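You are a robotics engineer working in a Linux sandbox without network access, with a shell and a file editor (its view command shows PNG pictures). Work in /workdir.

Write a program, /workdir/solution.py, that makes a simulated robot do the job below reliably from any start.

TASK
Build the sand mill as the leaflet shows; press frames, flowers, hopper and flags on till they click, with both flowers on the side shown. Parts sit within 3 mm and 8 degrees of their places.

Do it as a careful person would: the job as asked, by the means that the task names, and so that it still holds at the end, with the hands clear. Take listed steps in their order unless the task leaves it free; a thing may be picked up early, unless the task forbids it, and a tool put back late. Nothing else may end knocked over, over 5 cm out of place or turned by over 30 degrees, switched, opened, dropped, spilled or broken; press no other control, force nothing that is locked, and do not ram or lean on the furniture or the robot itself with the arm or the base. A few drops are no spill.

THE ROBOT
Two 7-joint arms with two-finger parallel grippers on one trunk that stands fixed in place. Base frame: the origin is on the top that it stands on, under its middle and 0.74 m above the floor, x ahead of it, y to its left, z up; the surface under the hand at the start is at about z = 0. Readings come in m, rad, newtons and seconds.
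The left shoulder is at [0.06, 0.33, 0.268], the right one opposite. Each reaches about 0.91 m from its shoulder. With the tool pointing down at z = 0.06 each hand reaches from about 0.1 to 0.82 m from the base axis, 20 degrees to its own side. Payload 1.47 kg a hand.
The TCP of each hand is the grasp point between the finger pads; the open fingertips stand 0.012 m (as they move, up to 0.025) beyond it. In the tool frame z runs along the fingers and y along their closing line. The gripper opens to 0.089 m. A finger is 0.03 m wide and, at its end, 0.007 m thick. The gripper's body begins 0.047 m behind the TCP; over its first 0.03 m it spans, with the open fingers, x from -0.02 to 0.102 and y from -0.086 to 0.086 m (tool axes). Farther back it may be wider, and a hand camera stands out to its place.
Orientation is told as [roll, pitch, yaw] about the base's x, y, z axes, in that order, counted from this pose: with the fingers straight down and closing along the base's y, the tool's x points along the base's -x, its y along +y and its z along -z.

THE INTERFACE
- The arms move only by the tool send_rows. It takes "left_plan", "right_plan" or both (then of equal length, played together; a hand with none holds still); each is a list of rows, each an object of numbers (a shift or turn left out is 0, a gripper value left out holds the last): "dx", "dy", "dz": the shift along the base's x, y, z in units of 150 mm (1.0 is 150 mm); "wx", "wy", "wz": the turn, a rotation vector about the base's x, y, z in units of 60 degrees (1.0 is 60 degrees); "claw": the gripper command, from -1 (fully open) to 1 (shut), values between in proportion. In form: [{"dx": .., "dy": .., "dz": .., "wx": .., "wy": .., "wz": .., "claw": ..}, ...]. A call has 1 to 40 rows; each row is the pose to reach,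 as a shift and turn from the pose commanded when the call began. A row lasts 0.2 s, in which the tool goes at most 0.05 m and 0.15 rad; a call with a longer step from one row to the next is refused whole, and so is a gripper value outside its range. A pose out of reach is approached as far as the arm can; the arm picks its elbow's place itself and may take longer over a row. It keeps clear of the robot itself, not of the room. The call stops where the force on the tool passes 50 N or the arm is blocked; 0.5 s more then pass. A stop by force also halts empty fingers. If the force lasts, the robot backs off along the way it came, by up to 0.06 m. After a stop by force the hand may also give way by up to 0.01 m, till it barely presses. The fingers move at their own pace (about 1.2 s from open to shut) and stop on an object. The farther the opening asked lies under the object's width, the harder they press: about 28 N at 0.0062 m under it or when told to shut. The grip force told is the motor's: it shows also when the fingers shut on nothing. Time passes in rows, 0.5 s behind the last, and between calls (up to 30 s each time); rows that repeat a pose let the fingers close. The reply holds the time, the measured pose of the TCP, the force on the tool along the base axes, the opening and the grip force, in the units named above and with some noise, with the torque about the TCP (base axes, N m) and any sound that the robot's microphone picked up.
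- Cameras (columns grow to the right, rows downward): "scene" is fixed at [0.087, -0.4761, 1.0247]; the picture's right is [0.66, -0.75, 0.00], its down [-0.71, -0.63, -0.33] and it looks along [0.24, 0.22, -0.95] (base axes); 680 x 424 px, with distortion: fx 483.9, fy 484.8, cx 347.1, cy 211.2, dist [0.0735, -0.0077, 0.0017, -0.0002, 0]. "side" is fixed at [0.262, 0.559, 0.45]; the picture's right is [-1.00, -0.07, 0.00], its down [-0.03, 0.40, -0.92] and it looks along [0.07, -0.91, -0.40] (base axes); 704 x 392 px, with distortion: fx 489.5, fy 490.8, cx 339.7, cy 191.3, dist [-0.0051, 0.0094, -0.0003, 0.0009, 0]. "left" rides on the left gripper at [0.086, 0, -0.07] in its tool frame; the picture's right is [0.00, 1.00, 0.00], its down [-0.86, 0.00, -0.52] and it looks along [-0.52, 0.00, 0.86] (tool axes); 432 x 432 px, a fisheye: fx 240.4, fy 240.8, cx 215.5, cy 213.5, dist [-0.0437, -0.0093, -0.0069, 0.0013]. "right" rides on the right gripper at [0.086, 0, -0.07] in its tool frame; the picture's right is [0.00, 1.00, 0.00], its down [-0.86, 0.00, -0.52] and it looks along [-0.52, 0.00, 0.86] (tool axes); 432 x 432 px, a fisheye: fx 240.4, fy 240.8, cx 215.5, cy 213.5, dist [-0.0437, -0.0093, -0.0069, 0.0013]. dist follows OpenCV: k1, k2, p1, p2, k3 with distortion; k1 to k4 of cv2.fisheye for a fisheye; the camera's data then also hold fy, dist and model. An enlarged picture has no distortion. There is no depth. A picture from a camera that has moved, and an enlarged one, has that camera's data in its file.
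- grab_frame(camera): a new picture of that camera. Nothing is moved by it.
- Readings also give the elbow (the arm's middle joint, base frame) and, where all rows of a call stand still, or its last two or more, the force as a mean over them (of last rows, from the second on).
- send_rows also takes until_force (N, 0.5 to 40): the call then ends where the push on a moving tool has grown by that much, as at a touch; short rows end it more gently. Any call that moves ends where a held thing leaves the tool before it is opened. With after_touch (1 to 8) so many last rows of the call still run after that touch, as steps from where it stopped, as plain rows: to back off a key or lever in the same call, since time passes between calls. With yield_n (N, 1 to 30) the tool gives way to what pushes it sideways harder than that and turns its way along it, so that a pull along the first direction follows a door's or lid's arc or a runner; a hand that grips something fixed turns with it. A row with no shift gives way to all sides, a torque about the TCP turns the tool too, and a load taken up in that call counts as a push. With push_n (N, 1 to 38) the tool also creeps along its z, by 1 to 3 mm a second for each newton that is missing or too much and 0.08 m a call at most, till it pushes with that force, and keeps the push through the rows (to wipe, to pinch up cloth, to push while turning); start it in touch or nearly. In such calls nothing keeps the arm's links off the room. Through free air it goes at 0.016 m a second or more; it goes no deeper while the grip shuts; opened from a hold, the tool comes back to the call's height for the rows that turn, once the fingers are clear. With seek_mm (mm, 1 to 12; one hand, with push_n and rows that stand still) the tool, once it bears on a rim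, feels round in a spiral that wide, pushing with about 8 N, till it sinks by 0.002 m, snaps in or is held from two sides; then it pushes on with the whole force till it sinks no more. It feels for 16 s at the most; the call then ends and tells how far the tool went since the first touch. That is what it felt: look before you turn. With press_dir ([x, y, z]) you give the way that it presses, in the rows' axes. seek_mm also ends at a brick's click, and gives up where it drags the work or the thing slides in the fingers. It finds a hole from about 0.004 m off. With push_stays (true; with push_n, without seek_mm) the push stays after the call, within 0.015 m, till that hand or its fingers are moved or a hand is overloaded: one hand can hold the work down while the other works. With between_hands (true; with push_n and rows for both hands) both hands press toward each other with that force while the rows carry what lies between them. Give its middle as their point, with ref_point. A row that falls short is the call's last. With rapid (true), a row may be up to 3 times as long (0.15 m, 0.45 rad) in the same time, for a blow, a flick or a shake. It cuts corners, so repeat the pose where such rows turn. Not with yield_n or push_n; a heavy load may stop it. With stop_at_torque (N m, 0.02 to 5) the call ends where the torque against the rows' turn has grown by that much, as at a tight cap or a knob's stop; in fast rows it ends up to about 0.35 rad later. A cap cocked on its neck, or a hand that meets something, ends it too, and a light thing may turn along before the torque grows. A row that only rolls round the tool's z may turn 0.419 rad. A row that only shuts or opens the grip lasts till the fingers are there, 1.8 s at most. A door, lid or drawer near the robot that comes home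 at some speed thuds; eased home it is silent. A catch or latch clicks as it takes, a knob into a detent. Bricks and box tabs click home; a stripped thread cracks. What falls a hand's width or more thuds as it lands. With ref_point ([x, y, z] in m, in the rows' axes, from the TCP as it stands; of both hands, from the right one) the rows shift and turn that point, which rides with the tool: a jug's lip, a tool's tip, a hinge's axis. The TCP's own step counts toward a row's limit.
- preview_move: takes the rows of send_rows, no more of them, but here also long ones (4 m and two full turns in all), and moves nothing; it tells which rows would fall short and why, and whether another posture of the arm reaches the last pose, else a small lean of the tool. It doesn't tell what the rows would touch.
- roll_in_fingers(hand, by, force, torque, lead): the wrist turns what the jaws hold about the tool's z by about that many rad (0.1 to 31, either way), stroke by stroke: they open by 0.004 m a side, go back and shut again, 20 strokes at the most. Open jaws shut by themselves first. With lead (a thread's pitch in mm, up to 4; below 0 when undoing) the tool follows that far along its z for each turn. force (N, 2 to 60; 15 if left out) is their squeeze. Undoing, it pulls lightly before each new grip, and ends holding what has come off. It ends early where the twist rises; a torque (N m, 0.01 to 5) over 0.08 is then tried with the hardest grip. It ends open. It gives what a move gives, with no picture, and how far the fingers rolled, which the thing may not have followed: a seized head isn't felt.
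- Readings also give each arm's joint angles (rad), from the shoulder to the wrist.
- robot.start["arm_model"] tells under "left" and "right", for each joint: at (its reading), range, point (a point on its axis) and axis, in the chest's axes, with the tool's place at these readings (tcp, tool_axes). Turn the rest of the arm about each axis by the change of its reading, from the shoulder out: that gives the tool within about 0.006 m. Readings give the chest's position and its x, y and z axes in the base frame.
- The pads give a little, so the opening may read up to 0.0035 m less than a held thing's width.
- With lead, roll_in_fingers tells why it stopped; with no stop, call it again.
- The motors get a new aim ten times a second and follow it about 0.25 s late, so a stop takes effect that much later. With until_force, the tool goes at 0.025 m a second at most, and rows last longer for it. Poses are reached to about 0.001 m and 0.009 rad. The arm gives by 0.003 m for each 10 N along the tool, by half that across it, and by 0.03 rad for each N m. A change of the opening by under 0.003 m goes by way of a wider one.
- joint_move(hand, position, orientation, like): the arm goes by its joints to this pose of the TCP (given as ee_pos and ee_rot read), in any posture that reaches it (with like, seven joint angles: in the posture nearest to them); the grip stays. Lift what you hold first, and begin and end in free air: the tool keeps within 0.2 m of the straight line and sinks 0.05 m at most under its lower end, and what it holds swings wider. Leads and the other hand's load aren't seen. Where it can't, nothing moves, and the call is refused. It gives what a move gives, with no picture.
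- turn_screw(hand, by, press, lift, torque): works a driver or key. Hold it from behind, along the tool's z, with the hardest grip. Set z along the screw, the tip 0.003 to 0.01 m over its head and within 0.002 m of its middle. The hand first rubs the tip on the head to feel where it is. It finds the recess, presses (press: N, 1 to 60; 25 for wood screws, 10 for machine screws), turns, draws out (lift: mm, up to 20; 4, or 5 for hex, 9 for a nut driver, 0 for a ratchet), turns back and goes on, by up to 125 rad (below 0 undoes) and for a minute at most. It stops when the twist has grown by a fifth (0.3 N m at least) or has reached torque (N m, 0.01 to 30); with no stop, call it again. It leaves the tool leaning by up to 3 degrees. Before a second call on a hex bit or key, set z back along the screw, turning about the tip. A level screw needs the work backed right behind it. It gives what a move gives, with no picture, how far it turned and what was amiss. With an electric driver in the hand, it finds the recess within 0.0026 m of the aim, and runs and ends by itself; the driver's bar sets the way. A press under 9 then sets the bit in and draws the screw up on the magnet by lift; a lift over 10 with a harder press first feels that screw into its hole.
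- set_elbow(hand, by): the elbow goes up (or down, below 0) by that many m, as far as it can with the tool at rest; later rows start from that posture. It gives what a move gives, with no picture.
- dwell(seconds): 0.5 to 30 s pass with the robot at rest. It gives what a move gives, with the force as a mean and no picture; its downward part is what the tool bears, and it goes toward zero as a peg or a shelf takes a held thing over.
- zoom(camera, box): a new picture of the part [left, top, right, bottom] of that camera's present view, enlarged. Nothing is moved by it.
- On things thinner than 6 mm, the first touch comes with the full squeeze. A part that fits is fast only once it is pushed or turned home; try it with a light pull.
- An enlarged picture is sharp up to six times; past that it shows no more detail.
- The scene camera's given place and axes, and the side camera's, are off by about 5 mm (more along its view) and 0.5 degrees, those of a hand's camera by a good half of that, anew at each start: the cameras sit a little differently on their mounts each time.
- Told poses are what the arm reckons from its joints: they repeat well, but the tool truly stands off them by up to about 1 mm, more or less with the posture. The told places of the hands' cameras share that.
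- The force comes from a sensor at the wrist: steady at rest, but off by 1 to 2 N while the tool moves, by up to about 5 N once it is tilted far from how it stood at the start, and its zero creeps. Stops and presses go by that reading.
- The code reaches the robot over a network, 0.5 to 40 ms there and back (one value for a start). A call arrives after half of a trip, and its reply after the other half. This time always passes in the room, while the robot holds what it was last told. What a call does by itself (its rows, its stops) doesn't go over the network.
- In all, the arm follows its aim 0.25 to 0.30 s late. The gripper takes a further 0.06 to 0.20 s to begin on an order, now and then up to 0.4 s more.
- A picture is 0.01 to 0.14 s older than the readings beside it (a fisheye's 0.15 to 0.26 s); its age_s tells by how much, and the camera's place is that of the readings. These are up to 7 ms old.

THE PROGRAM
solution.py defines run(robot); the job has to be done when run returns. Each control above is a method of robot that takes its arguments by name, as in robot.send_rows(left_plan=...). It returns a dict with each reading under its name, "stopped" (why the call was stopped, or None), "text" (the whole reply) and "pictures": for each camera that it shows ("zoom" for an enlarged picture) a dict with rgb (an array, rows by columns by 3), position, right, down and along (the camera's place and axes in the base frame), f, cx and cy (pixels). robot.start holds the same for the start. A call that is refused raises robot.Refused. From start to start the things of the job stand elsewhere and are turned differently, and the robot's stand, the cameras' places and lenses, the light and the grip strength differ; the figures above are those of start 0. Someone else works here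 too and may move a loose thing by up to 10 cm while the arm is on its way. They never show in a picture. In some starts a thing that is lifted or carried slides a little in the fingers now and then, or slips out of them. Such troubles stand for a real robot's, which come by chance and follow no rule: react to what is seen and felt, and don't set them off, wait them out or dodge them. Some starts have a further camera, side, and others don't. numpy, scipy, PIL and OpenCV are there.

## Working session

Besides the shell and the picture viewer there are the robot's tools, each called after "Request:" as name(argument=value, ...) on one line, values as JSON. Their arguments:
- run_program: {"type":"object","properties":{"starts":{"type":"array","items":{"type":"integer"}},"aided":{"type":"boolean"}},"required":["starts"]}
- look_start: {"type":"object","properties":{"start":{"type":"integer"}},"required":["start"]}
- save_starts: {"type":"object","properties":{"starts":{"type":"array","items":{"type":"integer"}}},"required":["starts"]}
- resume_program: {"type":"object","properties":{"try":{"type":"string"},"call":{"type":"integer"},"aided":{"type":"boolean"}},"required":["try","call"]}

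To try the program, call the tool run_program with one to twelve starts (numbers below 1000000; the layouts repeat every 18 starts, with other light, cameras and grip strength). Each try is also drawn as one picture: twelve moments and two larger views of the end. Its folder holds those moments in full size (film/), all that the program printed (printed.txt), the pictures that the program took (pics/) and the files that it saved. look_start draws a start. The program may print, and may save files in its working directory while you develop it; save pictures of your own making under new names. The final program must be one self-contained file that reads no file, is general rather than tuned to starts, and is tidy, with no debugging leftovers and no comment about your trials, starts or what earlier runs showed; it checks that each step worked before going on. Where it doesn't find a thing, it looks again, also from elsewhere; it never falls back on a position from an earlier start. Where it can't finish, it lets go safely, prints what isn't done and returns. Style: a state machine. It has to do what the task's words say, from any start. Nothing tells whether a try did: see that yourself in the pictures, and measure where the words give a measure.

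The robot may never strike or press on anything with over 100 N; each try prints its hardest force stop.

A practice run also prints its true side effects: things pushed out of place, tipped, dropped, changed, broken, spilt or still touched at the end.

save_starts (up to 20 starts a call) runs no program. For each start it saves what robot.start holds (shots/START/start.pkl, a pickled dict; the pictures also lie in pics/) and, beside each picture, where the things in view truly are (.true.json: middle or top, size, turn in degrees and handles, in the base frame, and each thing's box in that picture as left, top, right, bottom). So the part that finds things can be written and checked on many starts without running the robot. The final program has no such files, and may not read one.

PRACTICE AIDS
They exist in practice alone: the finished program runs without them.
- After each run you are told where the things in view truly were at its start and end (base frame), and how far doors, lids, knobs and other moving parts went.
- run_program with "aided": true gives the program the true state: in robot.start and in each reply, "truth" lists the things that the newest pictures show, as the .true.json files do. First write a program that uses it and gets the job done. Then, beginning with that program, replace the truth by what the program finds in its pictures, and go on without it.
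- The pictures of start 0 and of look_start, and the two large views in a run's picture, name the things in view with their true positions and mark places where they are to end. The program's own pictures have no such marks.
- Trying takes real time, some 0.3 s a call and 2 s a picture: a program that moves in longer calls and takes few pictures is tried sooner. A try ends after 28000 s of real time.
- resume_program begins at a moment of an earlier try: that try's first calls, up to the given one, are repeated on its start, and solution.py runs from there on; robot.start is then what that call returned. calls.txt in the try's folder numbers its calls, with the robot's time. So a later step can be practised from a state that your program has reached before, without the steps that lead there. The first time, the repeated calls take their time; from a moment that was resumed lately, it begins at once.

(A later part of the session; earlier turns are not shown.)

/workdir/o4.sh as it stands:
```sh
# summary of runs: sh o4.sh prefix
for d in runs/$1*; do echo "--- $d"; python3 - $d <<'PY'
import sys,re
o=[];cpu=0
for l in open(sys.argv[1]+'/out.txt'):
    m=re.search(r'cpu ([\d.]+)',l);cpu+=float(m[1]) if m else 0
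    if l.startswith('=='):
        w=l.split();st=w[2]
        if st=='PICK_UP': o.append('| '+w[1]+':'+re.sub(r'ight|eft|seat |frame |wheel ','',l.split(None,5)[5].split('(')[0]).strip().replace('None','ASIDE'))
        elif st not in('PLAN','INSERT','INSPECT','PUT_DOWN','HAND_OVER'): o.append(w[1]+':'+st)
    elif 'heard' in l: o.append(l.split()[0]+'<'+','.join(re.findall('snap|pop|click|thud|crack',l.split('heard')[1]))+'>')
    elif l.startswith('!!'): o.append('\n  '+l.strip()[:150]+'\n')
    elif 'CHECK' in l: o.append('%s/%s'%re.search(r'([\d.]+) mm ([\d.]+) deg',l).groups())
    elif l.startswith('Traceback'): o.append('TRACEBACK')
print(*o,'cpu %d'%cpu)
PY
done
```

Request:
run_program(starts=[91,92,93,94,95,97,99,100,102,103,104,105])

```text
start 91: the program ran to its end; ended at 1075 s after 701 calls; force stops 0; side effects: none; picture: runs/044_start91/film.png
truly, at the start (base frame, m): green mill base middle [0.303, -0.041, 0.014], turned 179.0 degrees; white mill floor middle [0.267, -0.201, 0.008], turned -83.0 degrees; purple mill roof middle [0.367, -0.206, 0.008], turned -84.0 degrees; yellow mill wheel middle [0.189, 0.115, 0.031], turned 164.0 degrees; orange mill wheel middle [0.26, 0.306, 0.023], turned -160.0 degrees; red toy spade middle [0.39, -0.312, 0.053], turned -90.0 degrees; blue toy rake middle [0.39, -0.378, 0.048], turned -90.0 degrees; white sieve middle [0.431, 0.052, 0.014], turned -86.0 degrees; tall blue frame middle [0.395, 0.29, 0.055], turned -90.0 degrees; short teal frame middle [0.395, 0.24, 0.046], turned -90.0 degrees; tall blue frame middle [0.395, 0.19, 0.055], turned -90.0 degrees; short teal frame middle [0.395, 0.14, 0.046], turned -90.0 degrees; pink flower middle [0.341, -0.34, 0.03], turned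 -70.0 degrees; yellow flag middle [0.214, -0.2, 0.01], turned -35.0 degrees; pink flower middle [0.273, -0.369, 0.03], turned -101.0 degrees; yellow flag middle [0.179, -0.065, 0.004], turned -32.0 degrees
truly, at the end (base frame, m): green mill base middle [0.319, -0.039, 0.014], turned -90.0 degrees; white mill floor middle [0.319, -0.038, 0.104], turned -89.0 degrees; purple mill roof middle [0.318, -0.038, 0.178], turned -89.0 degrees; yellow mill wheel middle [0.319, -0.044, 0.056], turned -180.0 degrees; orange mill wheel middle [0.319, -0.045, 0.139], turned -179.0 degrees; red toy spade middle [0.359, 0.024, 0.053], turned -90.0 degrees; blue toy rake middle [0.359, -0.1, 0.048], turned 90.0 degrees; white sieve middle [0.431, 0.052, 0.014], turned -86.0 degrees; tall blue frame middle [0.319, -0.008, 0.055], turned -90.0 degrees; short teal frame middle [0.319, -0.068, 0.137], turned -89.0 degrees; tall blue frame middle [0.319, -0.069, 0.055], turned -90.0 degrees; short teal frame middle [0.318, -0.008, 0.138], turned -89.0 degrees; pink flower middle [0.32, -0.085, 0.139], turned 32.0 degrees; yellow flag middle [0.309, -0.076, 0.214], turned 69.0 degrees; pink flower middle [0.32, -0.085, 0.056], turned -180.0 degrees; yellow flag middle [0.179, -0.065, 0.004], turned -32.0 degrees
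PICK_UP: the hopper is not where it was expected
PICK_UP: the fingers did not close on the hopper
PICK_UP: the hopper is not where it was expected
INSERT: no room to work for the left hand
INSERT: the right hand was stopped: out of reach
INSERT: the right hand was stopped: stopped in row 13 (right hand): the arm was blocked; the commanded pose is now the measured one
PUT_DOWN: there is no place to put the flag down
Not done: the flag is not in its place
Not done: the flag is not in its place
Not done: the sieve is not in its place
Not done: 2 of the joints did not click

start 92: the program ran to its end; ended at 739 s after 360 calls; force stops 0; side effects: none; picture: runs/044_start92/film.png
truly, at the start (base frame, m): green mill base middle [0.257, 0.012, 0.014], turned 3.0 degrees; white mill floor middle [0.108, -0.07, 0.008], turned -113.0 degrees; purple mill roof middle [0.308, -0.175, 0.008], turned -117.0 degrees; yellow mill wheel middle [0.215, 0.161, 0.031], turned 160.0 degrees; orange mill wheel middle [0.195, 0.294, 0.023], turned 180.0 degrees; red toy spade middle [0.34, -0.312, 0.053], turned -90.0 degrees; blue toy rake middle [0.34, -0.378, 0.048], turned -90.0 degrees; white sieve middle [0.401, -0.039, 0.014], turned -159.0 degrees; tall blue frame middle [0.345, 0.29, 0.055], turned -90.0 degrees; short teal frame middle [0.345, 0.24, 0.046], turned -90.0 degrees; tall blue frame middle [0.345, 0.19, 0.055], turned -90.0 degrees; short teal frame middle [0.345, 0.14, 0.046], turned -90.0 degrees; pink flower middle [0.22, -0.312, 0.03], turned -90.0 degrees; yellow flag middle [0.157, -0.413, 0.004], turned -8.0 degrees; pink flower middle [0.29, -0.362, 0.03], turned -78.0 degrees; yellow flag middle [0.487, -0.331, 0.004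], turned 18.0 degrees
truly, at the end (base frame, m): green mill base middle [0.299, 0.015, 0.014], turned -90.0 degrees; white mill floor middle [0.108, -0.07, 0.008], turned -113.0 degrees; purple mill roof middle [0.308, -0.175, 0.008], turned -117.0 degrees; yellow mill wheel middle [0.299, 0.009, 0.056], turned -180.0 degrees; orange mill wheel middle [0.195, 0.294, 0.023], turned 180.0 degrees; red toy spade middle [0.34, -0.312, 0.053], turned -90.0 degrees; blue toy rake middle [0.34, -0.378, 0.048], turned -90.0 degrees; white sieve middle [0.401, -0.039, 0.014], turned -159.0 degrees; tall blue frame middle [0.299, -0.015, 0.055], turned -90.0 degrees; short teal frame middle [0.345, 0.24, 0.046], turned -90.0 degrees; tall blue frame middle [0.299, 0.045, 0.055], turned -90.0 degrees; short teal frame middle [0.345, 0.14, 0.046], turned -90.0 degrees; pink flower middle [0.22, -0.312, 0.03], turned -90.0 degrees; yellow flag middle [0.157, -0.413, 0.004], turned -8.0 degrees; pink flower middle [0.29, -0.362, 0.03], turned -78.0 degrees; yellow flag middle [0.487, -0.331, 0.004], turned 18.0 degrees
PLAN: no way was found to fetch the floor
PLAN: no way was found to fetch the floor
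PLAN: no way was found to fetch the floor
PLAN: no way was found to fetch the floor
PLAN: no way was found to fetch the floor
PLAN: no way was found to fetch the floor
PLAN: no way was found to fetch the floor
Not done: the floor is not in its place
Not done: the teal frame is not in its place
Not done: the teal frame is not in its place
Not done: the orange wheel is not in its place
Not done: the roof is not in its place
Not done: the flower is not in its place
Not done: the flower is not in its place
Not done: the hopper is not in its place
Not done: the rake is not in its place
Not done: the spade is not in its place
Not done: the flag is not in its place
Not done: the flag is not in its place
Not done: the sieve is not in its place

start 93: the program ran to its end; ended at 1393 s after 901 calls; force stops 0; side effects: none; picture: runs/044_start93/film.png
truly, at the start (base frame, m): green mill base middle [0.271, -0.031, 0.014], turned -91.0 degrees; white mill floor middle [0.121, -0.071, 0.008], turned -16.0 degrees; purple mill roof middle [0.316, -0.231, 0.008], turned -2.0 degrees; yellow mill wheel middle [0.114, 0.097, 0.031], turned -177.0 degrees; orange mill wheel middle [0.268, 0.274, 0.023], turned -174.0 degrees; red toy spade middle [0.34, -0.312, 0.053], turned -90.0 degrees; blue toy rake middle [0.34, -0.378, 0.048], turned -90.0 degrees; white sieve middle [0.144, 0.262, 0.014], turned -162.0 degrees; tall blue frame middle [0.345, 0.29, 0.055], turned -90.0 degrees; short teal frame middle [0.345, 0.24, 0.046], turned -90.0 degrees; tall blue frame middle [0.345, 0.19, 0.055], turned -90.0 degrees; short teal frame middle [0.345, 0.14, 0.046], turned -90.0 degrees; pink flower middle [0.283, -0.338, 0.03], turned -113.0 degrees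; yellow flag middle [0.25, -0.216, 0.005], turned -20.0 degrees; pink flower middle [0.22, -0.378, 0.03], turned -90.0 degrees; yellow flag middle [0.314, -0.15, 0.004], turned -98.0 degrees
truly, at the end (base frame, m): green mill base middle [0.32, -0.01, 0.014], turned -90.0 degrees; white mill floor middle [0.32, -0.01, 0.104], turned -90.0 degrees; purple mill roof middle [0.319, -0.01, 0.178], turned -89.0 degrees; yellow mill wheel middle [0.32, -0.017, 0.056], turned 180.0 degrees; orange mill wheel middle [0.32, -0.016, 0.139], turned 180.0 degrees; red toy spade middle [0.36, 0.052, 0.053], turned -91.0 degrees; blue toy rake middle [0.36, -0.072, 0.048], turned 87.0 degrees; white sieve middle [0.319, -0.01, 0.226], turned -67.0 degrees; tall blue frame middle [0.32, -0.04, 0.055], turned -91.0 degrees; short teal frame middle [0.319, -0.04, 0.138], turned -90.0 degrees; tall blue frame middle [0.32, 0.02, 0.055], turned -90.0 degrees; short teal frame middle [0.32, 0.02, 0.138], turned -90.0 degrees; pink flower middle [0.32, -0.057, 0.139], turned 28.0 degrees; yellow flag middle [0.33, -0.052, 0.214], turned -90.0 degrees; pink flower middle [0.32, -0.057, 0.056], turned 0.0 degrees; yellow flag middle [0.329, 0.032, 0.214], turned -90.0 degrees
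PICK_UP: no room to work for the left hand
INSERT: the right arm was stopped: stopped (right hand): the arm was blocked (forearm on something outside); the commanded pose is now the measured one
PICK_UP: seen from close by, the flag needs another grasp

start 94: the program ran to its end; ended at 1150 s after 768 calls; force stops 0; side effects: none; picture: runs/044_start94/film.png
truly, at the start (base frame, m): green mill base middle [0.248, -0.269, 0.014], turned -93.0 degrees; white mill floor middle [0.206, -0.432, 0.008], turned -53.0 degrees; purple mill roof middle [0.374, -0.465, 0.008], turned -94.0 degrees; yellow mill wheel middle [0.261, -0.121, 0.031], turned 170.0 degrees; orange mill wheel middle [0.139, -0.059, 0.023], turned -152.0 degrees; red toy spade middle [0.39, -0.562, 0.053], turned -90.0 degrees; blue toy rake middle [0.39, -0.628, 0.048], turned -90.0 degrees; white sieve middle [0.456, -0.233, 0.014], turned -13.0 degrees; tall blue frame middle [0.395, 0.04, 0.055], turned -90.0 degrees; short teal frame middle [0.395, -0.01, 0.046], turned -90.0 degrees; tall blue frame middle [0.395, -0.06, 0.055], turned -90.0 degrees; short teal frame middle [0.395, -0.11, 0.046], turned -90.0 degrees; pink flower middle [0.295, -0.567, 0.03], turned -97.0 degrees; yellow flag middle [0.479, -0.553, 0.004], turned -63.0 degrees; pink flower middle [0.27, -0.628, 0.03], turned -90.0 degrees; yellow flag middle [0.185, -0.578, 0.015], turned 156.0 degrees
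truly, at the end (base frame, m): green mill base middle [0.248, -0.269, 0.014], turned -93.0 degrees; white mill floor middle [0.247, -0.268, 0.104], turned 87.0 degrees; purple mill roof middle [0.247, -0.268, 0.178], turned -93.0 degrees; yellow mill wheel middle [0.248, -0.275, 0.056], turned 177.0 degrees; orange mill wheel middle [0.247, -0.275, 0.139], turned 177.0 degrees; red toy spade middle [0.291, -0.209, 0.053], turned -93.0 degrees; blue toy rake middle [0.285, -0.332, 0.048], turned 89.0 degrees; white sieve middle [0.247, -0.269, 0.226], turned -25.0 degrees; tall blue frame middle [0.249, -0.239, 0.055], turned -93.0 degrees; short teal frame middle [0.249, -0.238, 0.138], turned -92.0 degrees; tall blue frame middle [0.246, -0.299, 0.055], turned -93.0 degrees; short teal frame middle [0.246, -0.298, 0.138], turned -92.0 degrees; pink flower middle [0.246, -0.315, 0.056], turned 177.0 degrees; yellow flag middle [0.256, -0.311, 0.214], turned -93.0 degrees; pink flower middle [0.245, -0.315, 0.139], turned 0.0 degrees; yellow flag middle [0.259, -0.227, 0.214], turned -92.0 degrees
INSERT: the left hand was stopped: out of reach
INSERT: the left hand was stopped: out of reach
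INSERT: the left hand was stopped: out of reach
PICK_UP: seen from close by, the flag needs another grasp
PLAN: no way was found to fetch the flag

start 95: the program ran to its end; ended at 983 s after 658 calls; force stops 0; side effects: none; picture: runs/044_start95/film.png
truly, at the start (base frame, m): green mill base middle [0.244, -0.053, 0.014], turned -96.0 degrees; white mill floor middle [0.422, -0.047, 0.008], turned 60.0 degrees; purple mill roof middle [0.349, -0.215, 0.008], turned 68.0 degrees; yellow mill wheel middle [0.245, 0.138, 0.031], turned -176.0 degrees; orange mill wheel middle [0.207, 0.263, 0.023], turned 179.0 degrees; red toy spade middle [0.39, -0.312, 0.053], turned -90.0 degrees; blue toy rake middle [0.39, -0.378, 0.048], turned -90.0 degrees; white sieve middle [0.408, 0.075, 0.014], turned 53.0 degrees; tall blue frame middle [0.395, 0.29, 0.055], turned -90.0 degrees; short teal frame middle [0.395, 0.24, 0.046], turned -90.0 degrees; tall blue frame middle [0.395, 0.19, 0.055], turned -90.0 degrees; short teal frame middle [0.395, 0.14, 0.046], turned -90.0 degrees; pink flower middle [0.329, -0.316, 0.03], turned -90.0 degrees; yellow flag middle [0.162, -0.279, 0.015], turned -40.0 degrees; pink flower middle [0.27, -0.378, 0.03], turned -90.0 degrees; yellow flag middle [0.465, -0.133, 0.004], turned 37.0 degrees
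truly, at the end (base frame, m): green mill base middle [0.299, -0.053, 0.014], turned -90.0 degrees; white mill floor middle [0.298, -0.052, 0.104], turned 90.0 degrees; purple mill roof middle [0.298, -0.052, 0.178], turned 90.0 degrees; yellow mill wheel middle [0.298, -0.058, 0.056], turned 180.0 degrees; orange mill wheel middle [0.298, -0.059, 0.139], turned 0.0 degrees; red toy spade middle [0.339, 0.01, 0.053], turned -91.0 degrees; blue toy rake middle [0.339, -0.115, 0.048], turned 92.0 degrees; white sieve middle [0.408, 0.075, 0.014], turned 53.0 degrees; tall blue frame middle [0.299, -0.023, 0.055], turned -90.0 degrees; short teal frame middle [0.298, -0.022, 0.138], turned -89.0 degrees; tall blue frame middle [0.298, -0.083, 0.055], turned -90.0 degrees; short teal frame middle [0.298, -0.082, 0.138], turned -90.0 degrees; pink flower middle [0.298, -0.098, 0.056], turned 180.0 degrees; yellow flag middle [0.239, -0.256, 0.004], turned -144.0 degrees; pink flower middle [0.298, -0.099, 0.139], turned 177.0 degrees; yellow flag middle [0.465, -0.133, 0.004], turned 37.0 degrees
PICK_UP: seen from close by, the hopper needs another grasp
HAND_OVER: the flag has turned in the fingers
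INSERT: the flag is not where it was expected
INSERT: the flag is not where it was expected
PUT_DOWN: there is no place to put the flag down
PUT_DOWN: there is no place to put the flag down
PUT_DOWN: there is no place to put the flag down
Not done: the flag is not in its place
Not done: the flag is not in its place
Not done: the sieve is not in its place
Not done: 2 of the joints did not click

start 97: the program ran to its end; ended at 1388 s after 894 calls; force stops 0; side effects: none; picture: runs/044_start97/film.png
truly, at the start (base frame, m): green mill base middle [0.261, -0.046, 0.014], turned 164.0 degrees; white mill floor middle [0.099, -0.198, 0.008], turned 172.0 degrees; purple mill roof middle [0.282, -0.207, 0.008], turned -88.0 degrees; yellow mill wheel middle [0.198, 0.133, 0.031], turned -153.0 degrees; orange mill wheel middle [0.247, 0.295, 0.023], turned -174.0 degrees; red toy spade middle [0.34, -0.312, 0.053], turned -90.0 degrees; blue toy rake middle [0.34, -0.378, 0.048], turned -90.0 degrees; white sieve middle [0.475, 0.337, 0.014], turned -63.0 degrees; tall blue frame middle [0.345, 0.29, 0.055], turned -90.0 degrees; short teal frame middle [0.345, 0.24, 0.046], turned -90.0 degrees; tall blue frame middle [0.345, 0.19, 0.055], turned -90.0 degrees; short teal frame middle [0.345, 0.14, 0.046], turned -90.0 degrees; pink flower middle [0.241, -0.318, 0.03], turned -96.0 degrees; yellow flag middle [0.355, -0.193, 0.012], turned -39.0 degrees; pink flower middle [0.234, -0.378, 0.03], turned -88.0 degrees; yellow flag middle [0.407, -0.433, 0.004], turned -137.0 degrees
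truly, at the end (base frame, m): green mill base middle [0.299, -0.045, 0.014], turned -90.0 degrees; white mill floor middle [0.299, -0.045, 0.104], turned 90.0 degrees; purple mill roof middle [0.298, -0.045, 0.178], turned -90.0 degrees; yellow mill wheel middle [0.299, -0.051, 0.056], turned 180.0 degrees; orange mill wheel middle [0.299, -0.051, 0.139], turned 180.0 degrees; red toy spade middle [0.339, 0.017, 0.053], turned -89.0 degrees; blue toy rake middle [0.339, -0.107, 0.048], turned 89.0 degrees; white sieve middle [0.298, -0.044, 0.226], turned -126.0 degrees; tall blue frame middle [0.299, -0.075, 0.055], turned -90.0 degrees; short teal frame middle [0.299, -0.075, 0.138], turned -90.0 degrees; tall blue frame middle [0.299, -0.015, 0.055], turned -90.0 degrees; short teal frame middle [0.299, -0.015, 0.138], turned -90.0 degrees; pink flower middle [0.299, -0.091, 0.056], turned 180.0 degrees; yellow flag middle [0.308, -0.086, 0.214], turned -89.0 degrees; pink flower middle [0.299, -0.091, 0.139], turned 180.0 degrees; yellow flag middle [0.308, -0.003, 0.214], turned -90.0 degrees
PICK_UP: the fingers did not close on the flower
PICK_UP: the flower is not where it was expected
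PICK_UP: the hopper is not where it was expected
INSERT: the spade caught on its way in

start 99: the program ran to its end; ended at 988 s after 704 calls; force stops 0; side effects: none; picture: runs/044_start99/film.png
truly, at the start (base frame, m): green mill base middle [0.349, -0.057, 0.014], turned -96.0 degrees; white mill floor middle [0.078, -0.189, 0.008], turned -90.0 degrees; purple mill roof middle [0.325, -0.236, 0.008], turned 12.0 degrees; yellow mill wheel middle [0.268, 0.091, 0.031], turned -174.0 degrees; orange mill wheel middle [0.174, 0.197, 0.023], turned -168.0 degrees; red toy spade middle [0.39, -0.362, 0.053], turned -90.0 degrees; blue toy rake middle [0.39, -0.428, 0.048], turned -90.0 degrees; white sieve middle [0.212, -0.01, 0.014], turned 157.0 degrees; tall blue frame middle [0.395, 0.24, 0.055], turned -90.0 degrees; short teal frame middle [0.395, 0.19, 0.046], turned -90.0 degrees; tall blue frame middle [0.395, 0.14, 0.055], turned -90.0 degrees; short teal frame middle [0.395, 0.09, 0.046], turned -90.0 degrees; pink flower middle [0.288, -0.372, 0.03], turned -91.0 degrees; yellow flag middle [0.24, -0.385, 0.013], turned 176.0 degrees; pink flower middle [0.27, -0.428, 0.03], turned -90.0 degrees; yellow flag middle [0.446, -0.272, 0.013], turned 160.0 degrees
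truly, at the end (base frame, m): green mill base middle [0.349, -0.056, 0.014], turned -96.0 degrees; white mill floor middle [0.348, -0.056, 0.104], turned 85.0 degrees; purple mill roof middle [0.348, -0.055, 0.178], turned -95.0 degrees; yellow mill wheel middle [0.348, -0.062, 0.056], turned 175.0 degrees; orange mill wheel middle [0.348, -0.062, 0.139], turned 176.0 degrees; red toy spade middle [0.395, 0.003, 0.053], turned -95.0 degrees; blue toy rake middle [0.383, -0.121, 0.048], turned 86.0 degrees; white sieve middle [0.347, -0.056, 0.226], turned 155.0 degrees; tall blue frame middle [0.352, -0.026, 0.055], turned -96.0 degrees; short teal frame middle [0.346, -0.086, 0.138], turned -95.0 degrees; tall blue frame middle [0.346, -0.086, 0.055], turned -95.0 degrees; short teal frame middle [0.351, -0.026, 0.138], turned -96.0 degrees; pink flower middle [0.344, -0.102, 0.056], turned -5.0 degrees; yellow flag middle [0.362, -0.014, 0.214], turned -95.0 degrees; pink flower middle [0.345, -0.102, 0.139], turned -2.0 degrees; yellow flag middle [0.354, -0.098, 0.214], turned -95.0 degrees

start 100: the program ran to its end; ended at 1004 s after 621 calls; force stops 0; side effects: none; picture: runs/044_start100/film.png
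truly, at the start (base frame, m): green mill base middle [0.168, 0.019, 0.014], turned -3.0 degrees; white mill floor middle [0.095, -0.129, 0.008], turned 95.0 degrees; purple mill roof middle [0.316, -0.105, 0.008], turned 117.0 degrees; yellow mill wheel middle [0.197, 0.138, 0.031], turned 179.0 degrees; orange mill wheel middle [0.175, 0.32, 0.023], turned 175.0 degrees; red toy spade middle [0.29, -0.312, 0.053], turned -90.0 degrees; blue toy rake middle [0.29, -0.378, 0.048], turned -90.0 degrees; white sieve middle [0.306, 0.006, 0.014], turned -138.0 degrees; tall blue frame middle [0.295, 0.29, 0.055], turned -90.0 degrees; short teal frame middle [0.295, 0.24, 0.046], turned -90.0 degrees; tall blue frame middle [0.295, 0.19, 0.055], turned -90.0 degrees; short teal frame middle [0.295, 0.14, 0.046], turned -90.0 degrees; pink flower middle [0.195, -0.319, 0.03], turned -92.0 degrees; yellow flag middle [0.355, -0.452, 0.004], turned -85.0 degrees; pink flower middle [0.17, -0.378, 0.03], turned -90.0 degrees; yellow flag middle [0.09, -0.201, 0.013], turned -135.0 degrees
truly, at the end (base frame, m): green mill base middle [0.318, 0.018, 0.014], turned -90.0 degrees; white mill floor middle [0.318, 0.018, 0.104], turned 90.0 degrees; purple mill roof middle [0.318, 0.018, 0.178], turned 90.0 degrees; yellow mill wheel middle [0.318, 0.012, 0.056], turned -180.0 degrees; orange mill wheel middle [0.318, 0.012, 0.139], turned 179.0 degrees; red toy spade middle [0.29, -0.312, 0.053], turned -90.0 degrees; blue toy rake middle [0.29, -0.378, 0.048], turned -90.0 degrees; white sieve middle [0.28, -0.127, 0.014], turned 132.0 degrees; tall blue frame middle [0.318, -0.012, 0.055], turned -90.0 degrees; short teal frame middle [0.318, -0.012, 0.138], turned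 -90.0 degrees; tall blue frame middle [0.318, 0.048, 0.055], turned -89.0 degrees; short teal frame middle [0.318, 0.048, 0.138], turned -90.0 degrees; pink flower middle [0.319, -0.028, 0.056], turned 1.0 degrees; yellow flag middle [0.355, -0.452, 0.004], turned -85.0 degrees; pink flower middle [0.17, -0.378, 0.03], turned -90.0 degrees; yellow flag middle [0.086, -0.205, 0.015], turned -134.0 degrees
PLAN: no way was found to fetch the flower
PLAN: no way was found to fetch the flower
PLAN: no way was found to fetch the flower
PLAN: no way was found to fetch the flower
PLAN: no way was found to fetch the flower
PLAN: no way was found to fetch the flower
PLAN: no way was found to fetch the flower
Not done: the flower is not in its place
Not done: the hopper is not in its place
Not done: the rake is not in its place
Not done: the spade is not in its place
Not done: the flag is not in its place
Not done: the flag is not in its place
Not done: the sieve is not in its place
Not done: 2 of the joints did not click

start 102: the program ran to its end; ended at 1057 s after 748 calls; force stops 0; side effects: none; picture: runs/044_start102/film.png
truly, at the start (base frame, m): green mill base middle [0.389, -0.103, 0.014], turned -113.0 degrees; white mill floor middle [0.209, -0.256, 0.008], turned -131.0 degrees; purple mill roof middle [0.199, -0.13, 0.008], turned 162.0 degrees; yellow mill wheel middle [0.274, 0.106, 0.031], turned -168.0 degrees; orange mill wheel middle [0.218, 0.219, 0.023], turned -164.0 degrees; red toy spade middle [0.39, -0.362, 0.053], turned -90.0 degrees; blue toy rake middle [0.39, -0.428, 0.048], turned -90.0 degrees; white sieve middle [0.195, 0.0, 0.014], turned -4.0 degrees; tall blue frame middle [0.395, 0.24, 0.055], turned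 -90.0 degrees; short teal frame middle [0.395, 0.19, 0.046], turned -90.0 degrees; tall blue frame middle [0.395, 0.14, 0.055], turned -90.0 degrees; short teal frame middle [0.395, 0.09, 0.046], turned -90.0 degrees; pink flower middle [0.308, -0.367, 0.03], turned -98.0 degrees; yellow flag middle [0.198, -0.461, 0.004], turned 92.0 degrees; pink flower middle [0.27, -0.428, 0.03], turned -90.0 degrees; yellow flag middle [0.229, -0.194, 0.004], turned 84.0 degrees
truly, at the end (base frame, m): green mill base middle [0.339, -0.106, 0.014], turned -90.0 degrees; white mill floor middle [0.339, -0.106, 0.104], turned 91.0 degrees; purple mill roof middle [0.339, -0.106, 0.178], turned 90.0 degrees; yellow mill wheel middle [0.339, -0.112, 0.056], turned -180.0 degrees; orange mill wheel middle [0.34, -0.113, 0.139], turned -179.0 degrees; red toy spade middle [0.38, -0.045, 0.053], turned -90.0 degrees; blue toy rake middle [0.379, -0.168, 0.048], turned 90.0 degrees; white sieve middle [0.339, -0.106, 0.226], turned -26.0 degrees; tall blue frame middle [0.339, -0.076, 0.055], turned -90.0 degrees; short teal frame middle [0.339, -0.076, 0.138], turned -89.0 degrees; tall blue frame middle [0.339, -0.136, 0.055], turned -90.0 degrees; short teal frame middle [0.34, -0.136, 0.138], turned -90.0 degrees; pink flower middle [0.339, -0.153, 0.056], turned 0.0 degrees; yellow flag middle [0.349, -0.064, 0.214], turned -90.0 degrees; pink flower middle [0.34, -0.153, 0.139], turned -180.0 degrees; yellow flag middle [0.349, -0.148, 0.214], turned -90.0 degrees
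PICK_UP: seen from close by, the hopper needs another grasp

start 103: the program ran to its end; ended at 797 s after 550 calls; force stops 0; side effects: none; picture: runs/044_start103/film.png
truly, at the start (base frame, m): green mill base middle [0.321, -0.357, 0.014], turned -94.0 degrees; white mill floor middle [0.148, -0.475, 0.008], turned 156.0 degrees; purple mill roof middle [0.291, -0.567, 0.008], turned -83.0 degrees; yellow mill wheel middle [0.159, -0.251, 0.031], turned 177.0 degrees; orange mill wheel middle [0.187, -0.14, 0.023], turned -170.0 degrees; red toy spade middle [0.39, -0.662, 0.053], turned -90.0 degrees; blue toy rake middle [0.39, -0.728, 0.048], turned -90.0 degrees; white sieve middle [0.168, -0.38, 0.014], turned 22.0 degrees; tall blue frame middle [0.395, -0.06, 0.055], turned -90.0 degrees; short teal frame middle [0.395, -0.11, 0.046], turned -90.0 degrees; tall blue frame middle [0.395, -0.16, 0.055], turned -90.0 degrees; short teal frame middle [0.395, -0.21, 0.046], turned -90.0 degrees; pink flower middle [0.34, -0.664, 0.03], turned -93.0 degrees; yellow flag middle [0.205, -0.651, 0.004], turned 100.0 degrees; pink flower middle [0.27, -0.728, 0.03], turned -90.0 degrees; yellow flag middle [0.154, -0.719, 0.004], turned 101.0 degrees
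truly, at the end (base frame, m): green mill base middle [0.318, -0.357, 0.014], turned -94.0 degrees; white mill floor middle [0.318, -0.357, 0.104], turned 86.0 degrees; purple mill roof middle [0.318, -0.356, 0.178], turned -94.0 degrees; yellow mill wheel middle [0.318, -0.363, 0.056], turned 176.0 degrees; orange mill wheel middle [0.318, -0.363, 0.139], turned 176.0 degrees; red toy spade middle [0.39, -0.662, 0.053], turned -90.0 degrees; blue toy rake middle [0.261, -0.057, 0.044], turned -137.0 degrees; white sieve middle [0.168, -0.38, 0.014], turned 22.0 degrees; tall blue frame middle [0.32, -0.327, 0.055], turned -94.0 degrees; short teal frame middle [0.316, -0.387, 0.138], turned -94.0 degrees; tall blue frame middle [0.316, -0.387, 0.055], turned -94.0 degrees; short teal frame middle [0.32, -0.327, 0.138], turned -94.0 degrees; pink flower middle [0.316, -0.403, 0.056], turned 176.0 degrees; yellow flag middle [0.205, -0.651, 0.004], turned 100.0 degrees; pink flower middle [0.315, -0.403, 0.139], turned 176.0 degrees; yellow flag middle [0.154, -0.719, 0.004], turned 101.0 degrees
PICK_UP: the left hand was stopped: out of reach
PICK_UP: the left hand was stopped: out of reach
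PICK_UP: the fingers met something on their way to the yellow wheel
PICK_UP: the left hand was stopped: out of reach
PICK_UP: the fingers met something on their way to the yellow wheel
PICK_UP: the fingers met something on their way to the yellow wheel
INSERT: the rake caught on its way in
Not done: the rake is not in its place
Not done: the spade is not in its place
Not done: the flag is not in its place
Not done: the flag is not in its place
Not done: the sieve is not in its place
Not done: 2 of the joints did not click

start 104: the program ran to its end; ended at 459 s after 308 calls; force stops 0; side effects: none; picture: runs/044_start104/film.png
truly, at the start (base frame, m): green mill base middle [0.225, -0.044, 0.014], turned -56.0 degrees; white mill floor middle [-0.002, -0.116, 0.008], turned 21.0 degrees; purple mill roof middle [0.487, -0.303, 0.008], turned 70.0 degrees; yellow mill wheel middle [0.155, 0.144, 0.031], turned -152.0 degrees; orange mill wheel middle [0.244, 0.307, 0.023], turned 171.0 degrees; red toy spade middle [0.34, -0.312, 0.053], turned -90.0 degrees; blue toy rake middle [0.34, -0.378, 0.048], turned -90.0 degrees; white sieve middle [0.42, 0.03, 0.014], turned 63.0 degrees; tall blue frame middle [0.345, 0.29, 0.055], turned -90.0 degrees; short teal frame middle [0.345, 0.24, 0.046], turned -90.0 degrees; tall blue frame middle [0.345, 0.19, 0.055], turned -90.0 degrees; short teal frame middle [0.345, 0.14, 0.046], turned -90.0 degrees; pink flower middle [0.27, -0.317, 0.03], turned -81.0 degrees; yellow flag middle [0.515, -0.321, 0.01], turned -105.0 degrees; pink flower middle [0.22, -0.378, 0.03], turned -90.0 degrees; yellow flag middle [0.415, -0.208, 0.017], turned -157.0 degrees
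truly, at the end (base frame, m): green mill base middle [0.322, -0.042, 0.014], turned -90.0 degrees; white mill floor middle [-0.002, -0.116, 0.008], turned 21.0 degrees; purple mill roof middle [0.487, -0.303, 0.008], turned 70.0 degrees; yellow mill wheel middle [0.155, 0.144, 0.031], turned -152.0 degrees; orange mill wheel middle [0.244, 0.307, 0.023], turned 171.0 degrees; red toy spade middle [0.34, -0.312, 0.053], turned -90.0 degrees; blue toy rake middle [0.34, -0.378, 0.048], turned -90.0 degrees; white sieve middle [0.42, 0.03, 0.014], turned 63.0 degrees; tall blue frame middle [0.322, -0.012, 0.055], turned -90.0 degrees; short teal frame middle [0.345, 0.24, 0.046], turned -90.0 degrees; tall blue frame middle [0.312, 0.192, 0.041], turned -91.0 degrees; short teal frame middle [0.345, 0.14, 0.046], turned -90.0 degrees; pink flower middle [0.27, -0.317, 0.03], turned -81.0 degrees; yellow flag middle [0.515, -0.321, 0.01], turned -105.0 degrees; pink flower middle [0.22, -0.378, 0.03], turned -90.0 degrees; yellow flag middle [0.415, -0.208, 0.017], turned -157.0 degrees
PUT_DOWN: the right arm was stopped: stopped (right hand): the held thing left the tool; the commanded pose is now the measured one
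INSERT: the left arm was stopped: stopped (left hand): the held thing left the tool; the commanded pose is now the measured one
PLAN: no way was found to fetch the blue frame
PLAN: no way was found to fetch the blue frame
PLAN: no way was found to fetch the blue frame
PLAN: no way was found to fetch the blue frame
PLAN: no way was found to fetch the blue frame
Not done: the blue frame is not in its place
Not done: the yellow wheel is not in its place
Not done: the floor is not in its place
Not done: the teal frame is not in its place
Not done: the teal frame is not in its place
Not done: the orange wheel is not in its place
Not done: the roof is not in its place
Not done: the flower is not in its place
Not done: the flower is not in its place
Not done: the hopper is not in its place
Not done: the rake is not in its place
Not done: the spade is not in its place
Not done: the flag is not in its place
Not done: the flag is not in its place
Not done: the sieve is not in its place

start 105: the program ran to its end; ended at 1379 s after 854 calls; force stops 0; side effects: none; picture: runs/044_start105/film.png
truly, at the start (base frame, m): green mill base middle [0.263, -0.097, 0.014], turned -18.0 degrees; white mill floor middle [0.301, -0.25, 0.008], turned -78.0 degrees; purple mill roof middle [0.518, -0.417, 0.008], turned -98.0 degrees; yellow mill wheel middle [0.217, 0.052, 0.031], turned 174.0 degrees; orange mill wheel middle [0.146, 0.174, 0.023], turned -165.0 degrees; red toy spade middle [0.39, -0.362, 0.053], turned -90.0 degrees; blue toy rake middle [0.39, -0.428, 0.048], turned -90.0 degrees; white sieve middle [0.454, -0.129, 0.014], turned 63.0 degrees; tall blue frame middle [0.395, 0.24, 0.055], turned -90.0 degrees; short teal frame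 middle [0.395, 0.19, 0.046], turned -90.0 degrees; tall blue frame middle [0.395, 0.14, 0.055], turned -90.0 degrees; short teal frame middle [0.395, 0.09, 0.046], turned -90.0 degrees; pink flower middle [0.283, -0.369, 0.03], turned -88.0 degrees; yellow flag middle [0.284, -0.241, 0.017], turned -30.0 degrees; pink flower middle [0.27, -0.428, 0.03], turned -90.0 degrees; yellow flag middle [0.193, -0.367, 0.004], turned -130.0 degrees
truly, at the end (base frame, m): green mill base middle [0.319, -0.095, 0.014], turned -90.0 degrees; white mill floor middle [0.319, -0.095, 0.104], turned -89.0 degrees; purple mill roof middle [0.318, -0.095, 0.178], turned -89.0 degrees; yellow mill wheel middle [0.32, -0.102, 0.056], turned -180.0 degrees; orange mill wheel middle [0.319, -0.102, 0.139], turned -179.0 degrees; red toy spade middle [0.359, -0.033, 0.053], turned -90.0 degrees; blue toy rake middle [0.36, -0.157, 0.048], turned 89.0 degrees; white sieve middle [0.318, -0.096, 0.226], turned 91.0 degrees; tall blue frame middle [0.319, -0.065, 0.055], turned -89.0 degrees; short teal frame middle [0.318, -0.065, 0.138], turned -90.0 degrees; tall blue frame middle [0.319, -0.125, 0.055], turned -89.0 degrees; short teal frame middle [0.319, -0.125, 0.138], turned -89.0 degrees; pink flower middle [0.32, -0.142, 0.056], turned 0.0 degrees; yellow flag middle [0.329, -0.137, 0.214], turned -89.0 degrees; pink flower middle [0.32, -0.142, 0.139], turned 3.0 degrees; yellow flag middle [0.328, -0.053, 0.214], turned -88.0 degrees
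PUT_DOWN: the left hand was stopped: stopped in row 16 (left hand): the held thing left the tool; the commanded pose is now the measured one
PLAN: no way was found to fetch the hopper
PLAN: no way was found to fetch the hopper
PLAN: no way was found to fetch the hopper
```

```bash
cd /workdir
sh o4.sh 044 | grep -v "Not done" | grep -v '^ *$' | cut -c1-330
```

```text
--- runs/044_start100
0:SURVEY | 66:roof l ASIDE | 84:sieve r ASIDE | 104:base r 0 | 123:blue r 1 #152<snap> 0.2/0.2 | 158:blue r 2 #187<snap> 1.4/0.7 | 193:yellow r 3 0.3/0.3 | 228:floor l 4 0.7/0.9 | 260:teal r 5 #286<pop> #287<snap,pop> 0.3/0.1 | 293:teal r 6 #322<snap> 0.4/0.3 | 328:orange r 7 HO 0.5/0.6 | 375:roof l 8 0.2/0.2 | 405:flower r 9 0.
  !! PLAN: no way was found to fetch the flower
 449:RECOVER 449:SURVEY 
  !! PLAN: no way was found to fetch the flower
 484:RECOVER 484:SURVEY 
  !! PLAN: no way was found to fetch the flower
 510:RECOVER 510:SURVEY 
  !! PLAN: no way was found to fetch the flower
 537:RECOVER 537:SURVEY 
  !! PLAN: no way was found to fetch the flower
 565:RECOVER 565:SURVEY 
  !! PLAN: no way was found to fetch the flower
 592:RECOVER 592:SURVEY 
  !! PLAN: no way was found to fetch the flower
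 618:FINISH 
 cpu 185
--- runs/044_start102
0:SURVEY | 58:base l 0 | 76:blue l 1 #104<snap> 0.5/0.1 | 110:blue l 2 #139<snap> 0.4/0.5 | 145:yellow r 3 0.6/0.0 | 176:floor l 4 0.6/0.4 | 209:teal l 5 #234<pop> #235<snap,pop> 0.1/0.1 | 241:teal r 6 #269<snap> 0.2/1.0 | 275:orange r 7 1.0/0.2 | 308:roof l 8 0.1/0.7 | 339:flower r 9 0.3/0.2 #375<snap> 0.8/0.7 | 383:flower r 10
  !! PICK_UP: seen from close by, the hopper needs another grasp
 432:RECOVER | 433:hopper r 11 #461<snap> 0.2/0.1 | 467:rake r 12 1.8/0.4 | 497:spade r 13 1.9/1.6 | 525:flag l 14 HO 0.5/0.9 #578<snap> 0.6/0.5 | 585:flag r 15 HO 0.2/0.7 #636<snap> 0.6/0.7 | 643:sieve r 16 0.7/0.6 674:PRESS_HOME 1.0/1.5 0.7/1.4 #696<snap> #697<snap> #698<pop> #703<pop> #705<snap> #706<snap> #707<pop> #712<pop>
--- runs/044_start103
0:SURVEY | 57:blue r 1 #87<snap> 0.5/0.2 | 93:blue r 2 #122<snap> 0.5/0.6 | 128:yellow l 3 HO 
  !! PICK_UP: the left hand was stopped: out of reach
 137:RECOVER | 138:yellow l 3 HO 
  !! PICK_UP: the left hand was stopped: out of reach
 145:RECOVER | 146:yellow l 3 HO 
  !! PICK_UP: the fingers met something on their way to the yellow wheel
 154:RECOVER | 155:yellow l 3 HO 
  !! PICK_UP: the left hand was stopped: out of reach
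 163:RECOVER | 164:yellow l 3 HO 
  !! PICK_UP: the fingers met something on their way to the yellow wheel
 172:RECOVER | 173:yellow l 3 HO 
  !! PICK_UP: the fingers met something on their way to the yellow wheel
 180:RECOVER | 181:yellow l ASIDE | 202:yellow r 3 0.8/0.1 | 235:floor r 4 0.9/0.2 | 264:teal r 5 #293<snap,pop> 0.2/0.2 | 299:teal r 6 #328<snap,pop> 0.2/0.2 | 334:orange r 7 0.7/0.1 | 364:roof r 8 0.3/0.2 | 393:flower r 9 0.8/0.4 #428<snap> 1.0/0.3 | 436:flower r 10 1.4/1.1 #468<snap> 1.9/0.1 | 480:hopper r 11 #508<snap> 0.1/0
  !! INSERT: the rake caught on its way in
 536:FINISH 
 cpu 106
--- runs/044_start104
0:SURVEY | 61:base r 0 
  !! PUT_DOWN: the right arm was stopped: stopped (right hand): the held thing left the tool; the commanded pose is now the measured one
 73:RECOVER 74:SURVEY | 107:blue l 1 
  !! INSERT: the left arm was stopped: stopped (left hand): the held thing left the tool; the commanded pose is now the measured one
 118:RECOVER 119:SURVEY | 154:blue l 1 #184<snap> 0.9/0.2 
  !! PLAN: no way was found to fetch the blue frame
 190:RECOVER 190:SURVEY 
  !! PLAN: no way was found to fetch the blue frame
 217:RECOVER 217:SURVEY 
  !! PLAN: no way was found to fetch the blue frame
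 244:RECOVER 244:SURVEY 
  !! PLAN: no way was found to fetch the blue frame
 278:RECOVER 278:SURVEY 
  !! PLAN: no way was found to fetch the blue frame
 306:FINISH 
 cpu 26
--- runs/044_start105
0:SURVEY | 58:base r 0 | 76:blue l 1 #103<snap> 0.3/0.3 | 109:blue l 2 #137<snap> 0.4/0.3 | 143:yellow r 3 0.7/0.1 | 177:flag l ASIDE 
  !! PUT_DOWN: the left hand was stopped: stopped in row 16 (left hand): the held thing left the tool; the commanded pose is now the measured one
 191:RECOVER 193:SURVEY | 221:floor l 4 0.6/0.1 | 251:teal l 5 #276<snap,pop,pop> 0.2/0.2 | 282:teal r 6 #311<snap> 0.3/0.4 | 317:orange r 7 0.3/0.3 | 347:roof r 8 0.5/0.2 | 377:flower r 9 0.5/0.8 #414<snap> 0.3/0.4 | 422:flower r 10 0.8/1.7 #458<snap> 0.7/0.6 
  !! PLAN: no way was found to fetch the hopper
 466:RECOVER 466:SURVEY 
  !! PLAN: no way was found to fetch the hopper
 494:RECOVER 494:SURVEY 
  !! PLAN: no way was found to fetch the hopper
 522:RECOVER 522:SURVEY | 550:hopper r 11 #575<snap> 0.2/0.4 | 581:rake r 12 2.2/2.1 | 612:spade r 13 2.1/0.1 | 640:flag l 14 HO 0.5/0.4 #693<snap> 0.5/0.5 | 700:flag l ASIDE | 721:flag r 15 HO 0.8/0.4 #775<snap> 0.6/1.1 | 782:sieve l 16 0.6/0.5 814:PRESS_HOME 1.0/0.6 0.9/0.6 #839<snap,snap> #840<pop> #847<snap> 850:FINISH cpu 3
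--- runs/044_start91
0:SURVEY | 60:base l 0 | 78:blue l 1 #108<snap> 1.0/0.4 | 114:blue l 2 #142<snap> 1.0/0.4 | 148:yellow r 3 0.7/0.1 | 181:flag l ASIDE | 201:floor l 4 0.7/0.3 | 230:teal l 5 #252<pop> #255<snap> 0.1/0.2 | 261:teal l 6 #286<pop> #287<snap> 0.2/0.2 | 293:orange r 7 1.2/0.1 | 323:roof r 8 0.4/0.5 | 352:flower r 9 0.5/0.2 #387<snap> 
  !! PICK_UP: the hopper is not where it was expected
 467:RECOVER 468:SURVEY | 497:hopper l 11 
  !! PICK_UP: the fingers did not close on the hopper
 507:RECOVER | 508:hopper r 11 
  !! PICK_UP: the hopper is not where it was expected
 514:RECOVER 515:SURVEY | 543:hopper l 11 #571<snap> 0.2/0.3 | 577:rake r 12 1.8/0.5 | 606:spade l 13 1.5/1.2 | 638:flag l 14 HO 
  !! INSERT: no room to work for the left hand
 676:RECOVER 
  !! INSERT: the right hand was stopped: out of reach
 684:RECOVER 
  !! INSERT: the right hand was stopped: stopped in row 13 (right hand): the arm was blocked; the commanded pose is now the measured one
 692:RECOVER 
  !! PUT_DOWN: there is no place to put the flag down
 693:FINISH #695<snap,pop> 
 cpu 138
--- runs/044_start92
0:SURVEY | 63:base r 0 | 83:blue l 1 #112<snap> 0.3/0.4 | 118:blue l 2 #147<snap> 0.3/0.4 | 153:yellow r 3 0.9/0.3 
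  !! PLAN: no way was found to fetch the floor
 186:RECOVER 186:SURVEY 
  !! PLAN: no way was found to fetch the floor
 217:RECOVER 217:SURVEY 
  !! PLAN: no way was found to fetch the floor
 244:RECOVER 244:SURVEY 
  !! PLAN: no way was found to fetch the floor
 276:RECOVER 276:SURVEY 
  !! PLAN: no way was found to fetch the floor
 304:RECOVER 304:SURVEY 
  !! PLAN: no way was found to fetch the floor
 331:RECOVER 331:SURVEY 
  !! PLAN: no way was found to fetch the floor
 358:FINISH 
 cpu 589
--- runs/044_start93
0:SURVEY | 63:hopper r ASIDE | 82:base r 0 | 100:blue l 1 #127<snap> 0.3/0.3 | 133:blue l 2 #164<snap> 0.2/0.4 | 170:yellow r 3 0.8/0.1 | 203:floor l 4 0.8/0.4 | 235:teal l 5 #257<pop> #260<pop,snap> 0.3/0.3 | 266:teal r 6 #296<snap> 0.2/0.3 | 302:orange r 7 0.3/0.2 | 335:flag l ASIDE | 357:roof l 8 0.2/0.6 | 389:flower l ASIDE 
  !! PICK_UP: no room to work for the left hand
 596:RECOVER | 596:rake l 12 
  !! INSERT: the right arm was stopped: stopped (right hand): the arm was blocked (forearm on something outside); the commanded pose is now the measured
 612:RECOVER 1.5/2.9 | 634:spade l 13 1.6/0.4 | 661:flag l 14 HO 
  !! PICK_UP: seen from close by, the flag needs another grasp
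 667:RECOVER 668:SURVEY | 702:flag l 14 HO 0.5/0.8 #751<snap> 0.6/0.4 | 758:flag r 15 HO 0.2/0.9 #812<snap> 0.6/0.3 | 819:sieve r 16 0.6/0.5 854:PRESS_HOME 0.9/0.4 1.2/0.8 #876<snap> #877<snap> #878<pop> #883<pop> #885<snap,snap> #886<pop> #890<pop> #893<snap,snap> 896:FINISH cpu 181
--- runs/044_start94
0:SURVEY | 57:blue l 1 #85<snap> 0.3/0.2 | 91:blue l 2 #120<snap> 0.4/0.3 | 126:yellow l 3 0.7/0.1 | 157:floor r 4 0.6/0.1 | 188:teal l 5 #211<pop,pop> #215<snap> 0.1/0.5 | 221:teal l 6 #247<snap> 0.3/0.3 | 253:orange l 7 
  !! INSERT: the left hand was stopped: out of reach
 268:RECOVER 
  !! INSERT: the left hand was stopped: out of reach
 269:RECOVER 
  !! INSERT: the left hand was stopped: out of reach
 270:RECOVER | 279:orange r 7 0.4/0.1 | 311:roof r 8 0.3/0.2 | 339:flower r 9 0.5/0.2 #374<snap> 0.8/1.1 | 382:flower r 10 0.4/0.5 #417<snap> 0.7/0.7 | 425:hopper r 11 #454<snap> 0.1/0.1 | 460:rake r 12 1.7/2.0 | 491:spade r 13 1.3/0.5 | 521:flag r ASIDE | 541:flag l 14 HO 0.3/0.1 #592<snap> 0.5/0.3 | 599:flag r 15 HO 
  !! PICK_UP: seen from close by, the flag needs another grasp
 604:RECOVER 
  !! PLAN: no way was found to fetch the flag
 605:RECOVER 605:SURVEY | 642:flag r 15 HO 0.5/0.5 #690<snap,pop> #691<snap> 0.5/0.6 | 697:sieve r 16 1.2/1.0 726:PRESS_HOME 0.5/0.1 0.9/1.0 #749<snap,snap> #750<pop> #755<pop> #757<snap> #758<snap> 761:FINISH cpu 129
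--- runs/044_start95
0:SURVEY | 58:base l 0 | 76:blue l 1 #104<snap> 0.6/0.4 | 110:blue l 2 #139<snap> 0.4/0.2 | 145:yellow r 3 0.7/0.0 | 177:floor r 4 0.4/0.6 | 210:teal l 5 #236<snap> #237<pop,pop> 0.2/0.2 | 242:teal l 6 #269<snap> 0.4/0.1 | 275:orange r 7 0.7/0.4 | 306:roof l 8 0.7/0.2 | 339:flower r 9 0.3/0.2 #376<snap> 2.2/0.4 | 384:flower r 10
  !! PICK_UP: seen from close by, the hopper needs another grasp
 435:RECOVER | 436:hopper r 11 #463<snap> 0.1/0.1 | 469:rake r 12 2.7/1.8 | 499:spade r 13 1.2/0.3 | 530:flag l 14 HO 
  !! HAND_OVER: the flag has turned in the fingers
 554:RECOVER 
  !! INSERT: the flag is not where it was expected
 579:RECOVER 580:SURVEY 
  !! INSERT: the flag is not where it was expected
 624:RECOVER 
  !! PUT_DOWN: there is no place to put the flag down
 625:RECOVER 625:SURVEY 
  !! PUT_DOWN: there is no place to put the flag down
 650:RECOVER 
  !! PUT_DOWN: there is no place to put the flag down
 650:FINISH 
 cpu 118
--- runs/044_start97
0:SURVEY | 60:base l 0 | 78:blue l 1 #105<snap> 0.4/0.2 | 111:blue l 2 #139<snap> 0.3/0.4 | 145:yellow r 3 0.3/0.2 | 178:floor l 4 0.6/0.2 | 209:teal l 5 #235<pop,snap> 0.3/0.4 | 241:teal l 6 #266<pop> #267<snap> 0.4/0.3 | 273:orange r 7 0.6/0.1 | 305:roof l 8 0.7/0.2 | 335:flower l ASIDE 
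  !! PICK_UP: the fingers did not close on the flower
 344:RECOVER | 345:flower l ASIDE 
  !! PICK_UP: the flower is not where it was expected
 350:RECOVER 351:SURVEY | 386:flower r ASIDE | 407:flower l ASIDE | 428:flower l ASIDE | 446:flower r 9 0.3/0.1 #490<snap> 0.2/0.5 | 498:flower l ASIDE | 523:flower r 10 0.7/0.9 #562<snap> 0.6/0.4 | 570:hopper r 11 
  !! PICK_UP: the hopper is not where it was expected
 576:RECOVER 577:SURVEY | 604:hopper l 11 #632<snap> 0.3/0.2 | 638:rake l 12 1.6/1.5 | 670:spade l 13 
  !! INSERT: the spade caught on its way in
 696:RECOVER 1.5/1.5 | 714:flag l 14 HO 0.2/0.3 #766<snap> 0.6/1.1 | 773:flag r 15 HO 0.5/0.2 #828<snap> 0.5/0.3 | 835:sieve l 16 1.7/1.6 865:PRESS_HOME 0.7/0.8 0.8/0.5 #886<snap> #887<snap> 890:FINISH cpu 184
--- runs/044_start99
0:SURVEY | 59:blue l 1 #87<snap> 0.2/0.4 | 93:blue l 2 #123<snap> 0.5/0.3 | 129:yellow r 3 0.5/0.1 | 161:floor l 4 #188<pop,pop> 0.7/0.3 | 193:teal l 5 #219<snap> 0.2/0.3 | 225:teal l 6 #252<snap> 0.2/0.2 | 258:orange r 7 0.5/0.1 | 290:roof l 8 0.6/0.3 | 321:flower r 9 0.8/1.1 #355<snap> 0.9/0.4 | 363:flower r 10 1.1/1.6 #398<sn
```

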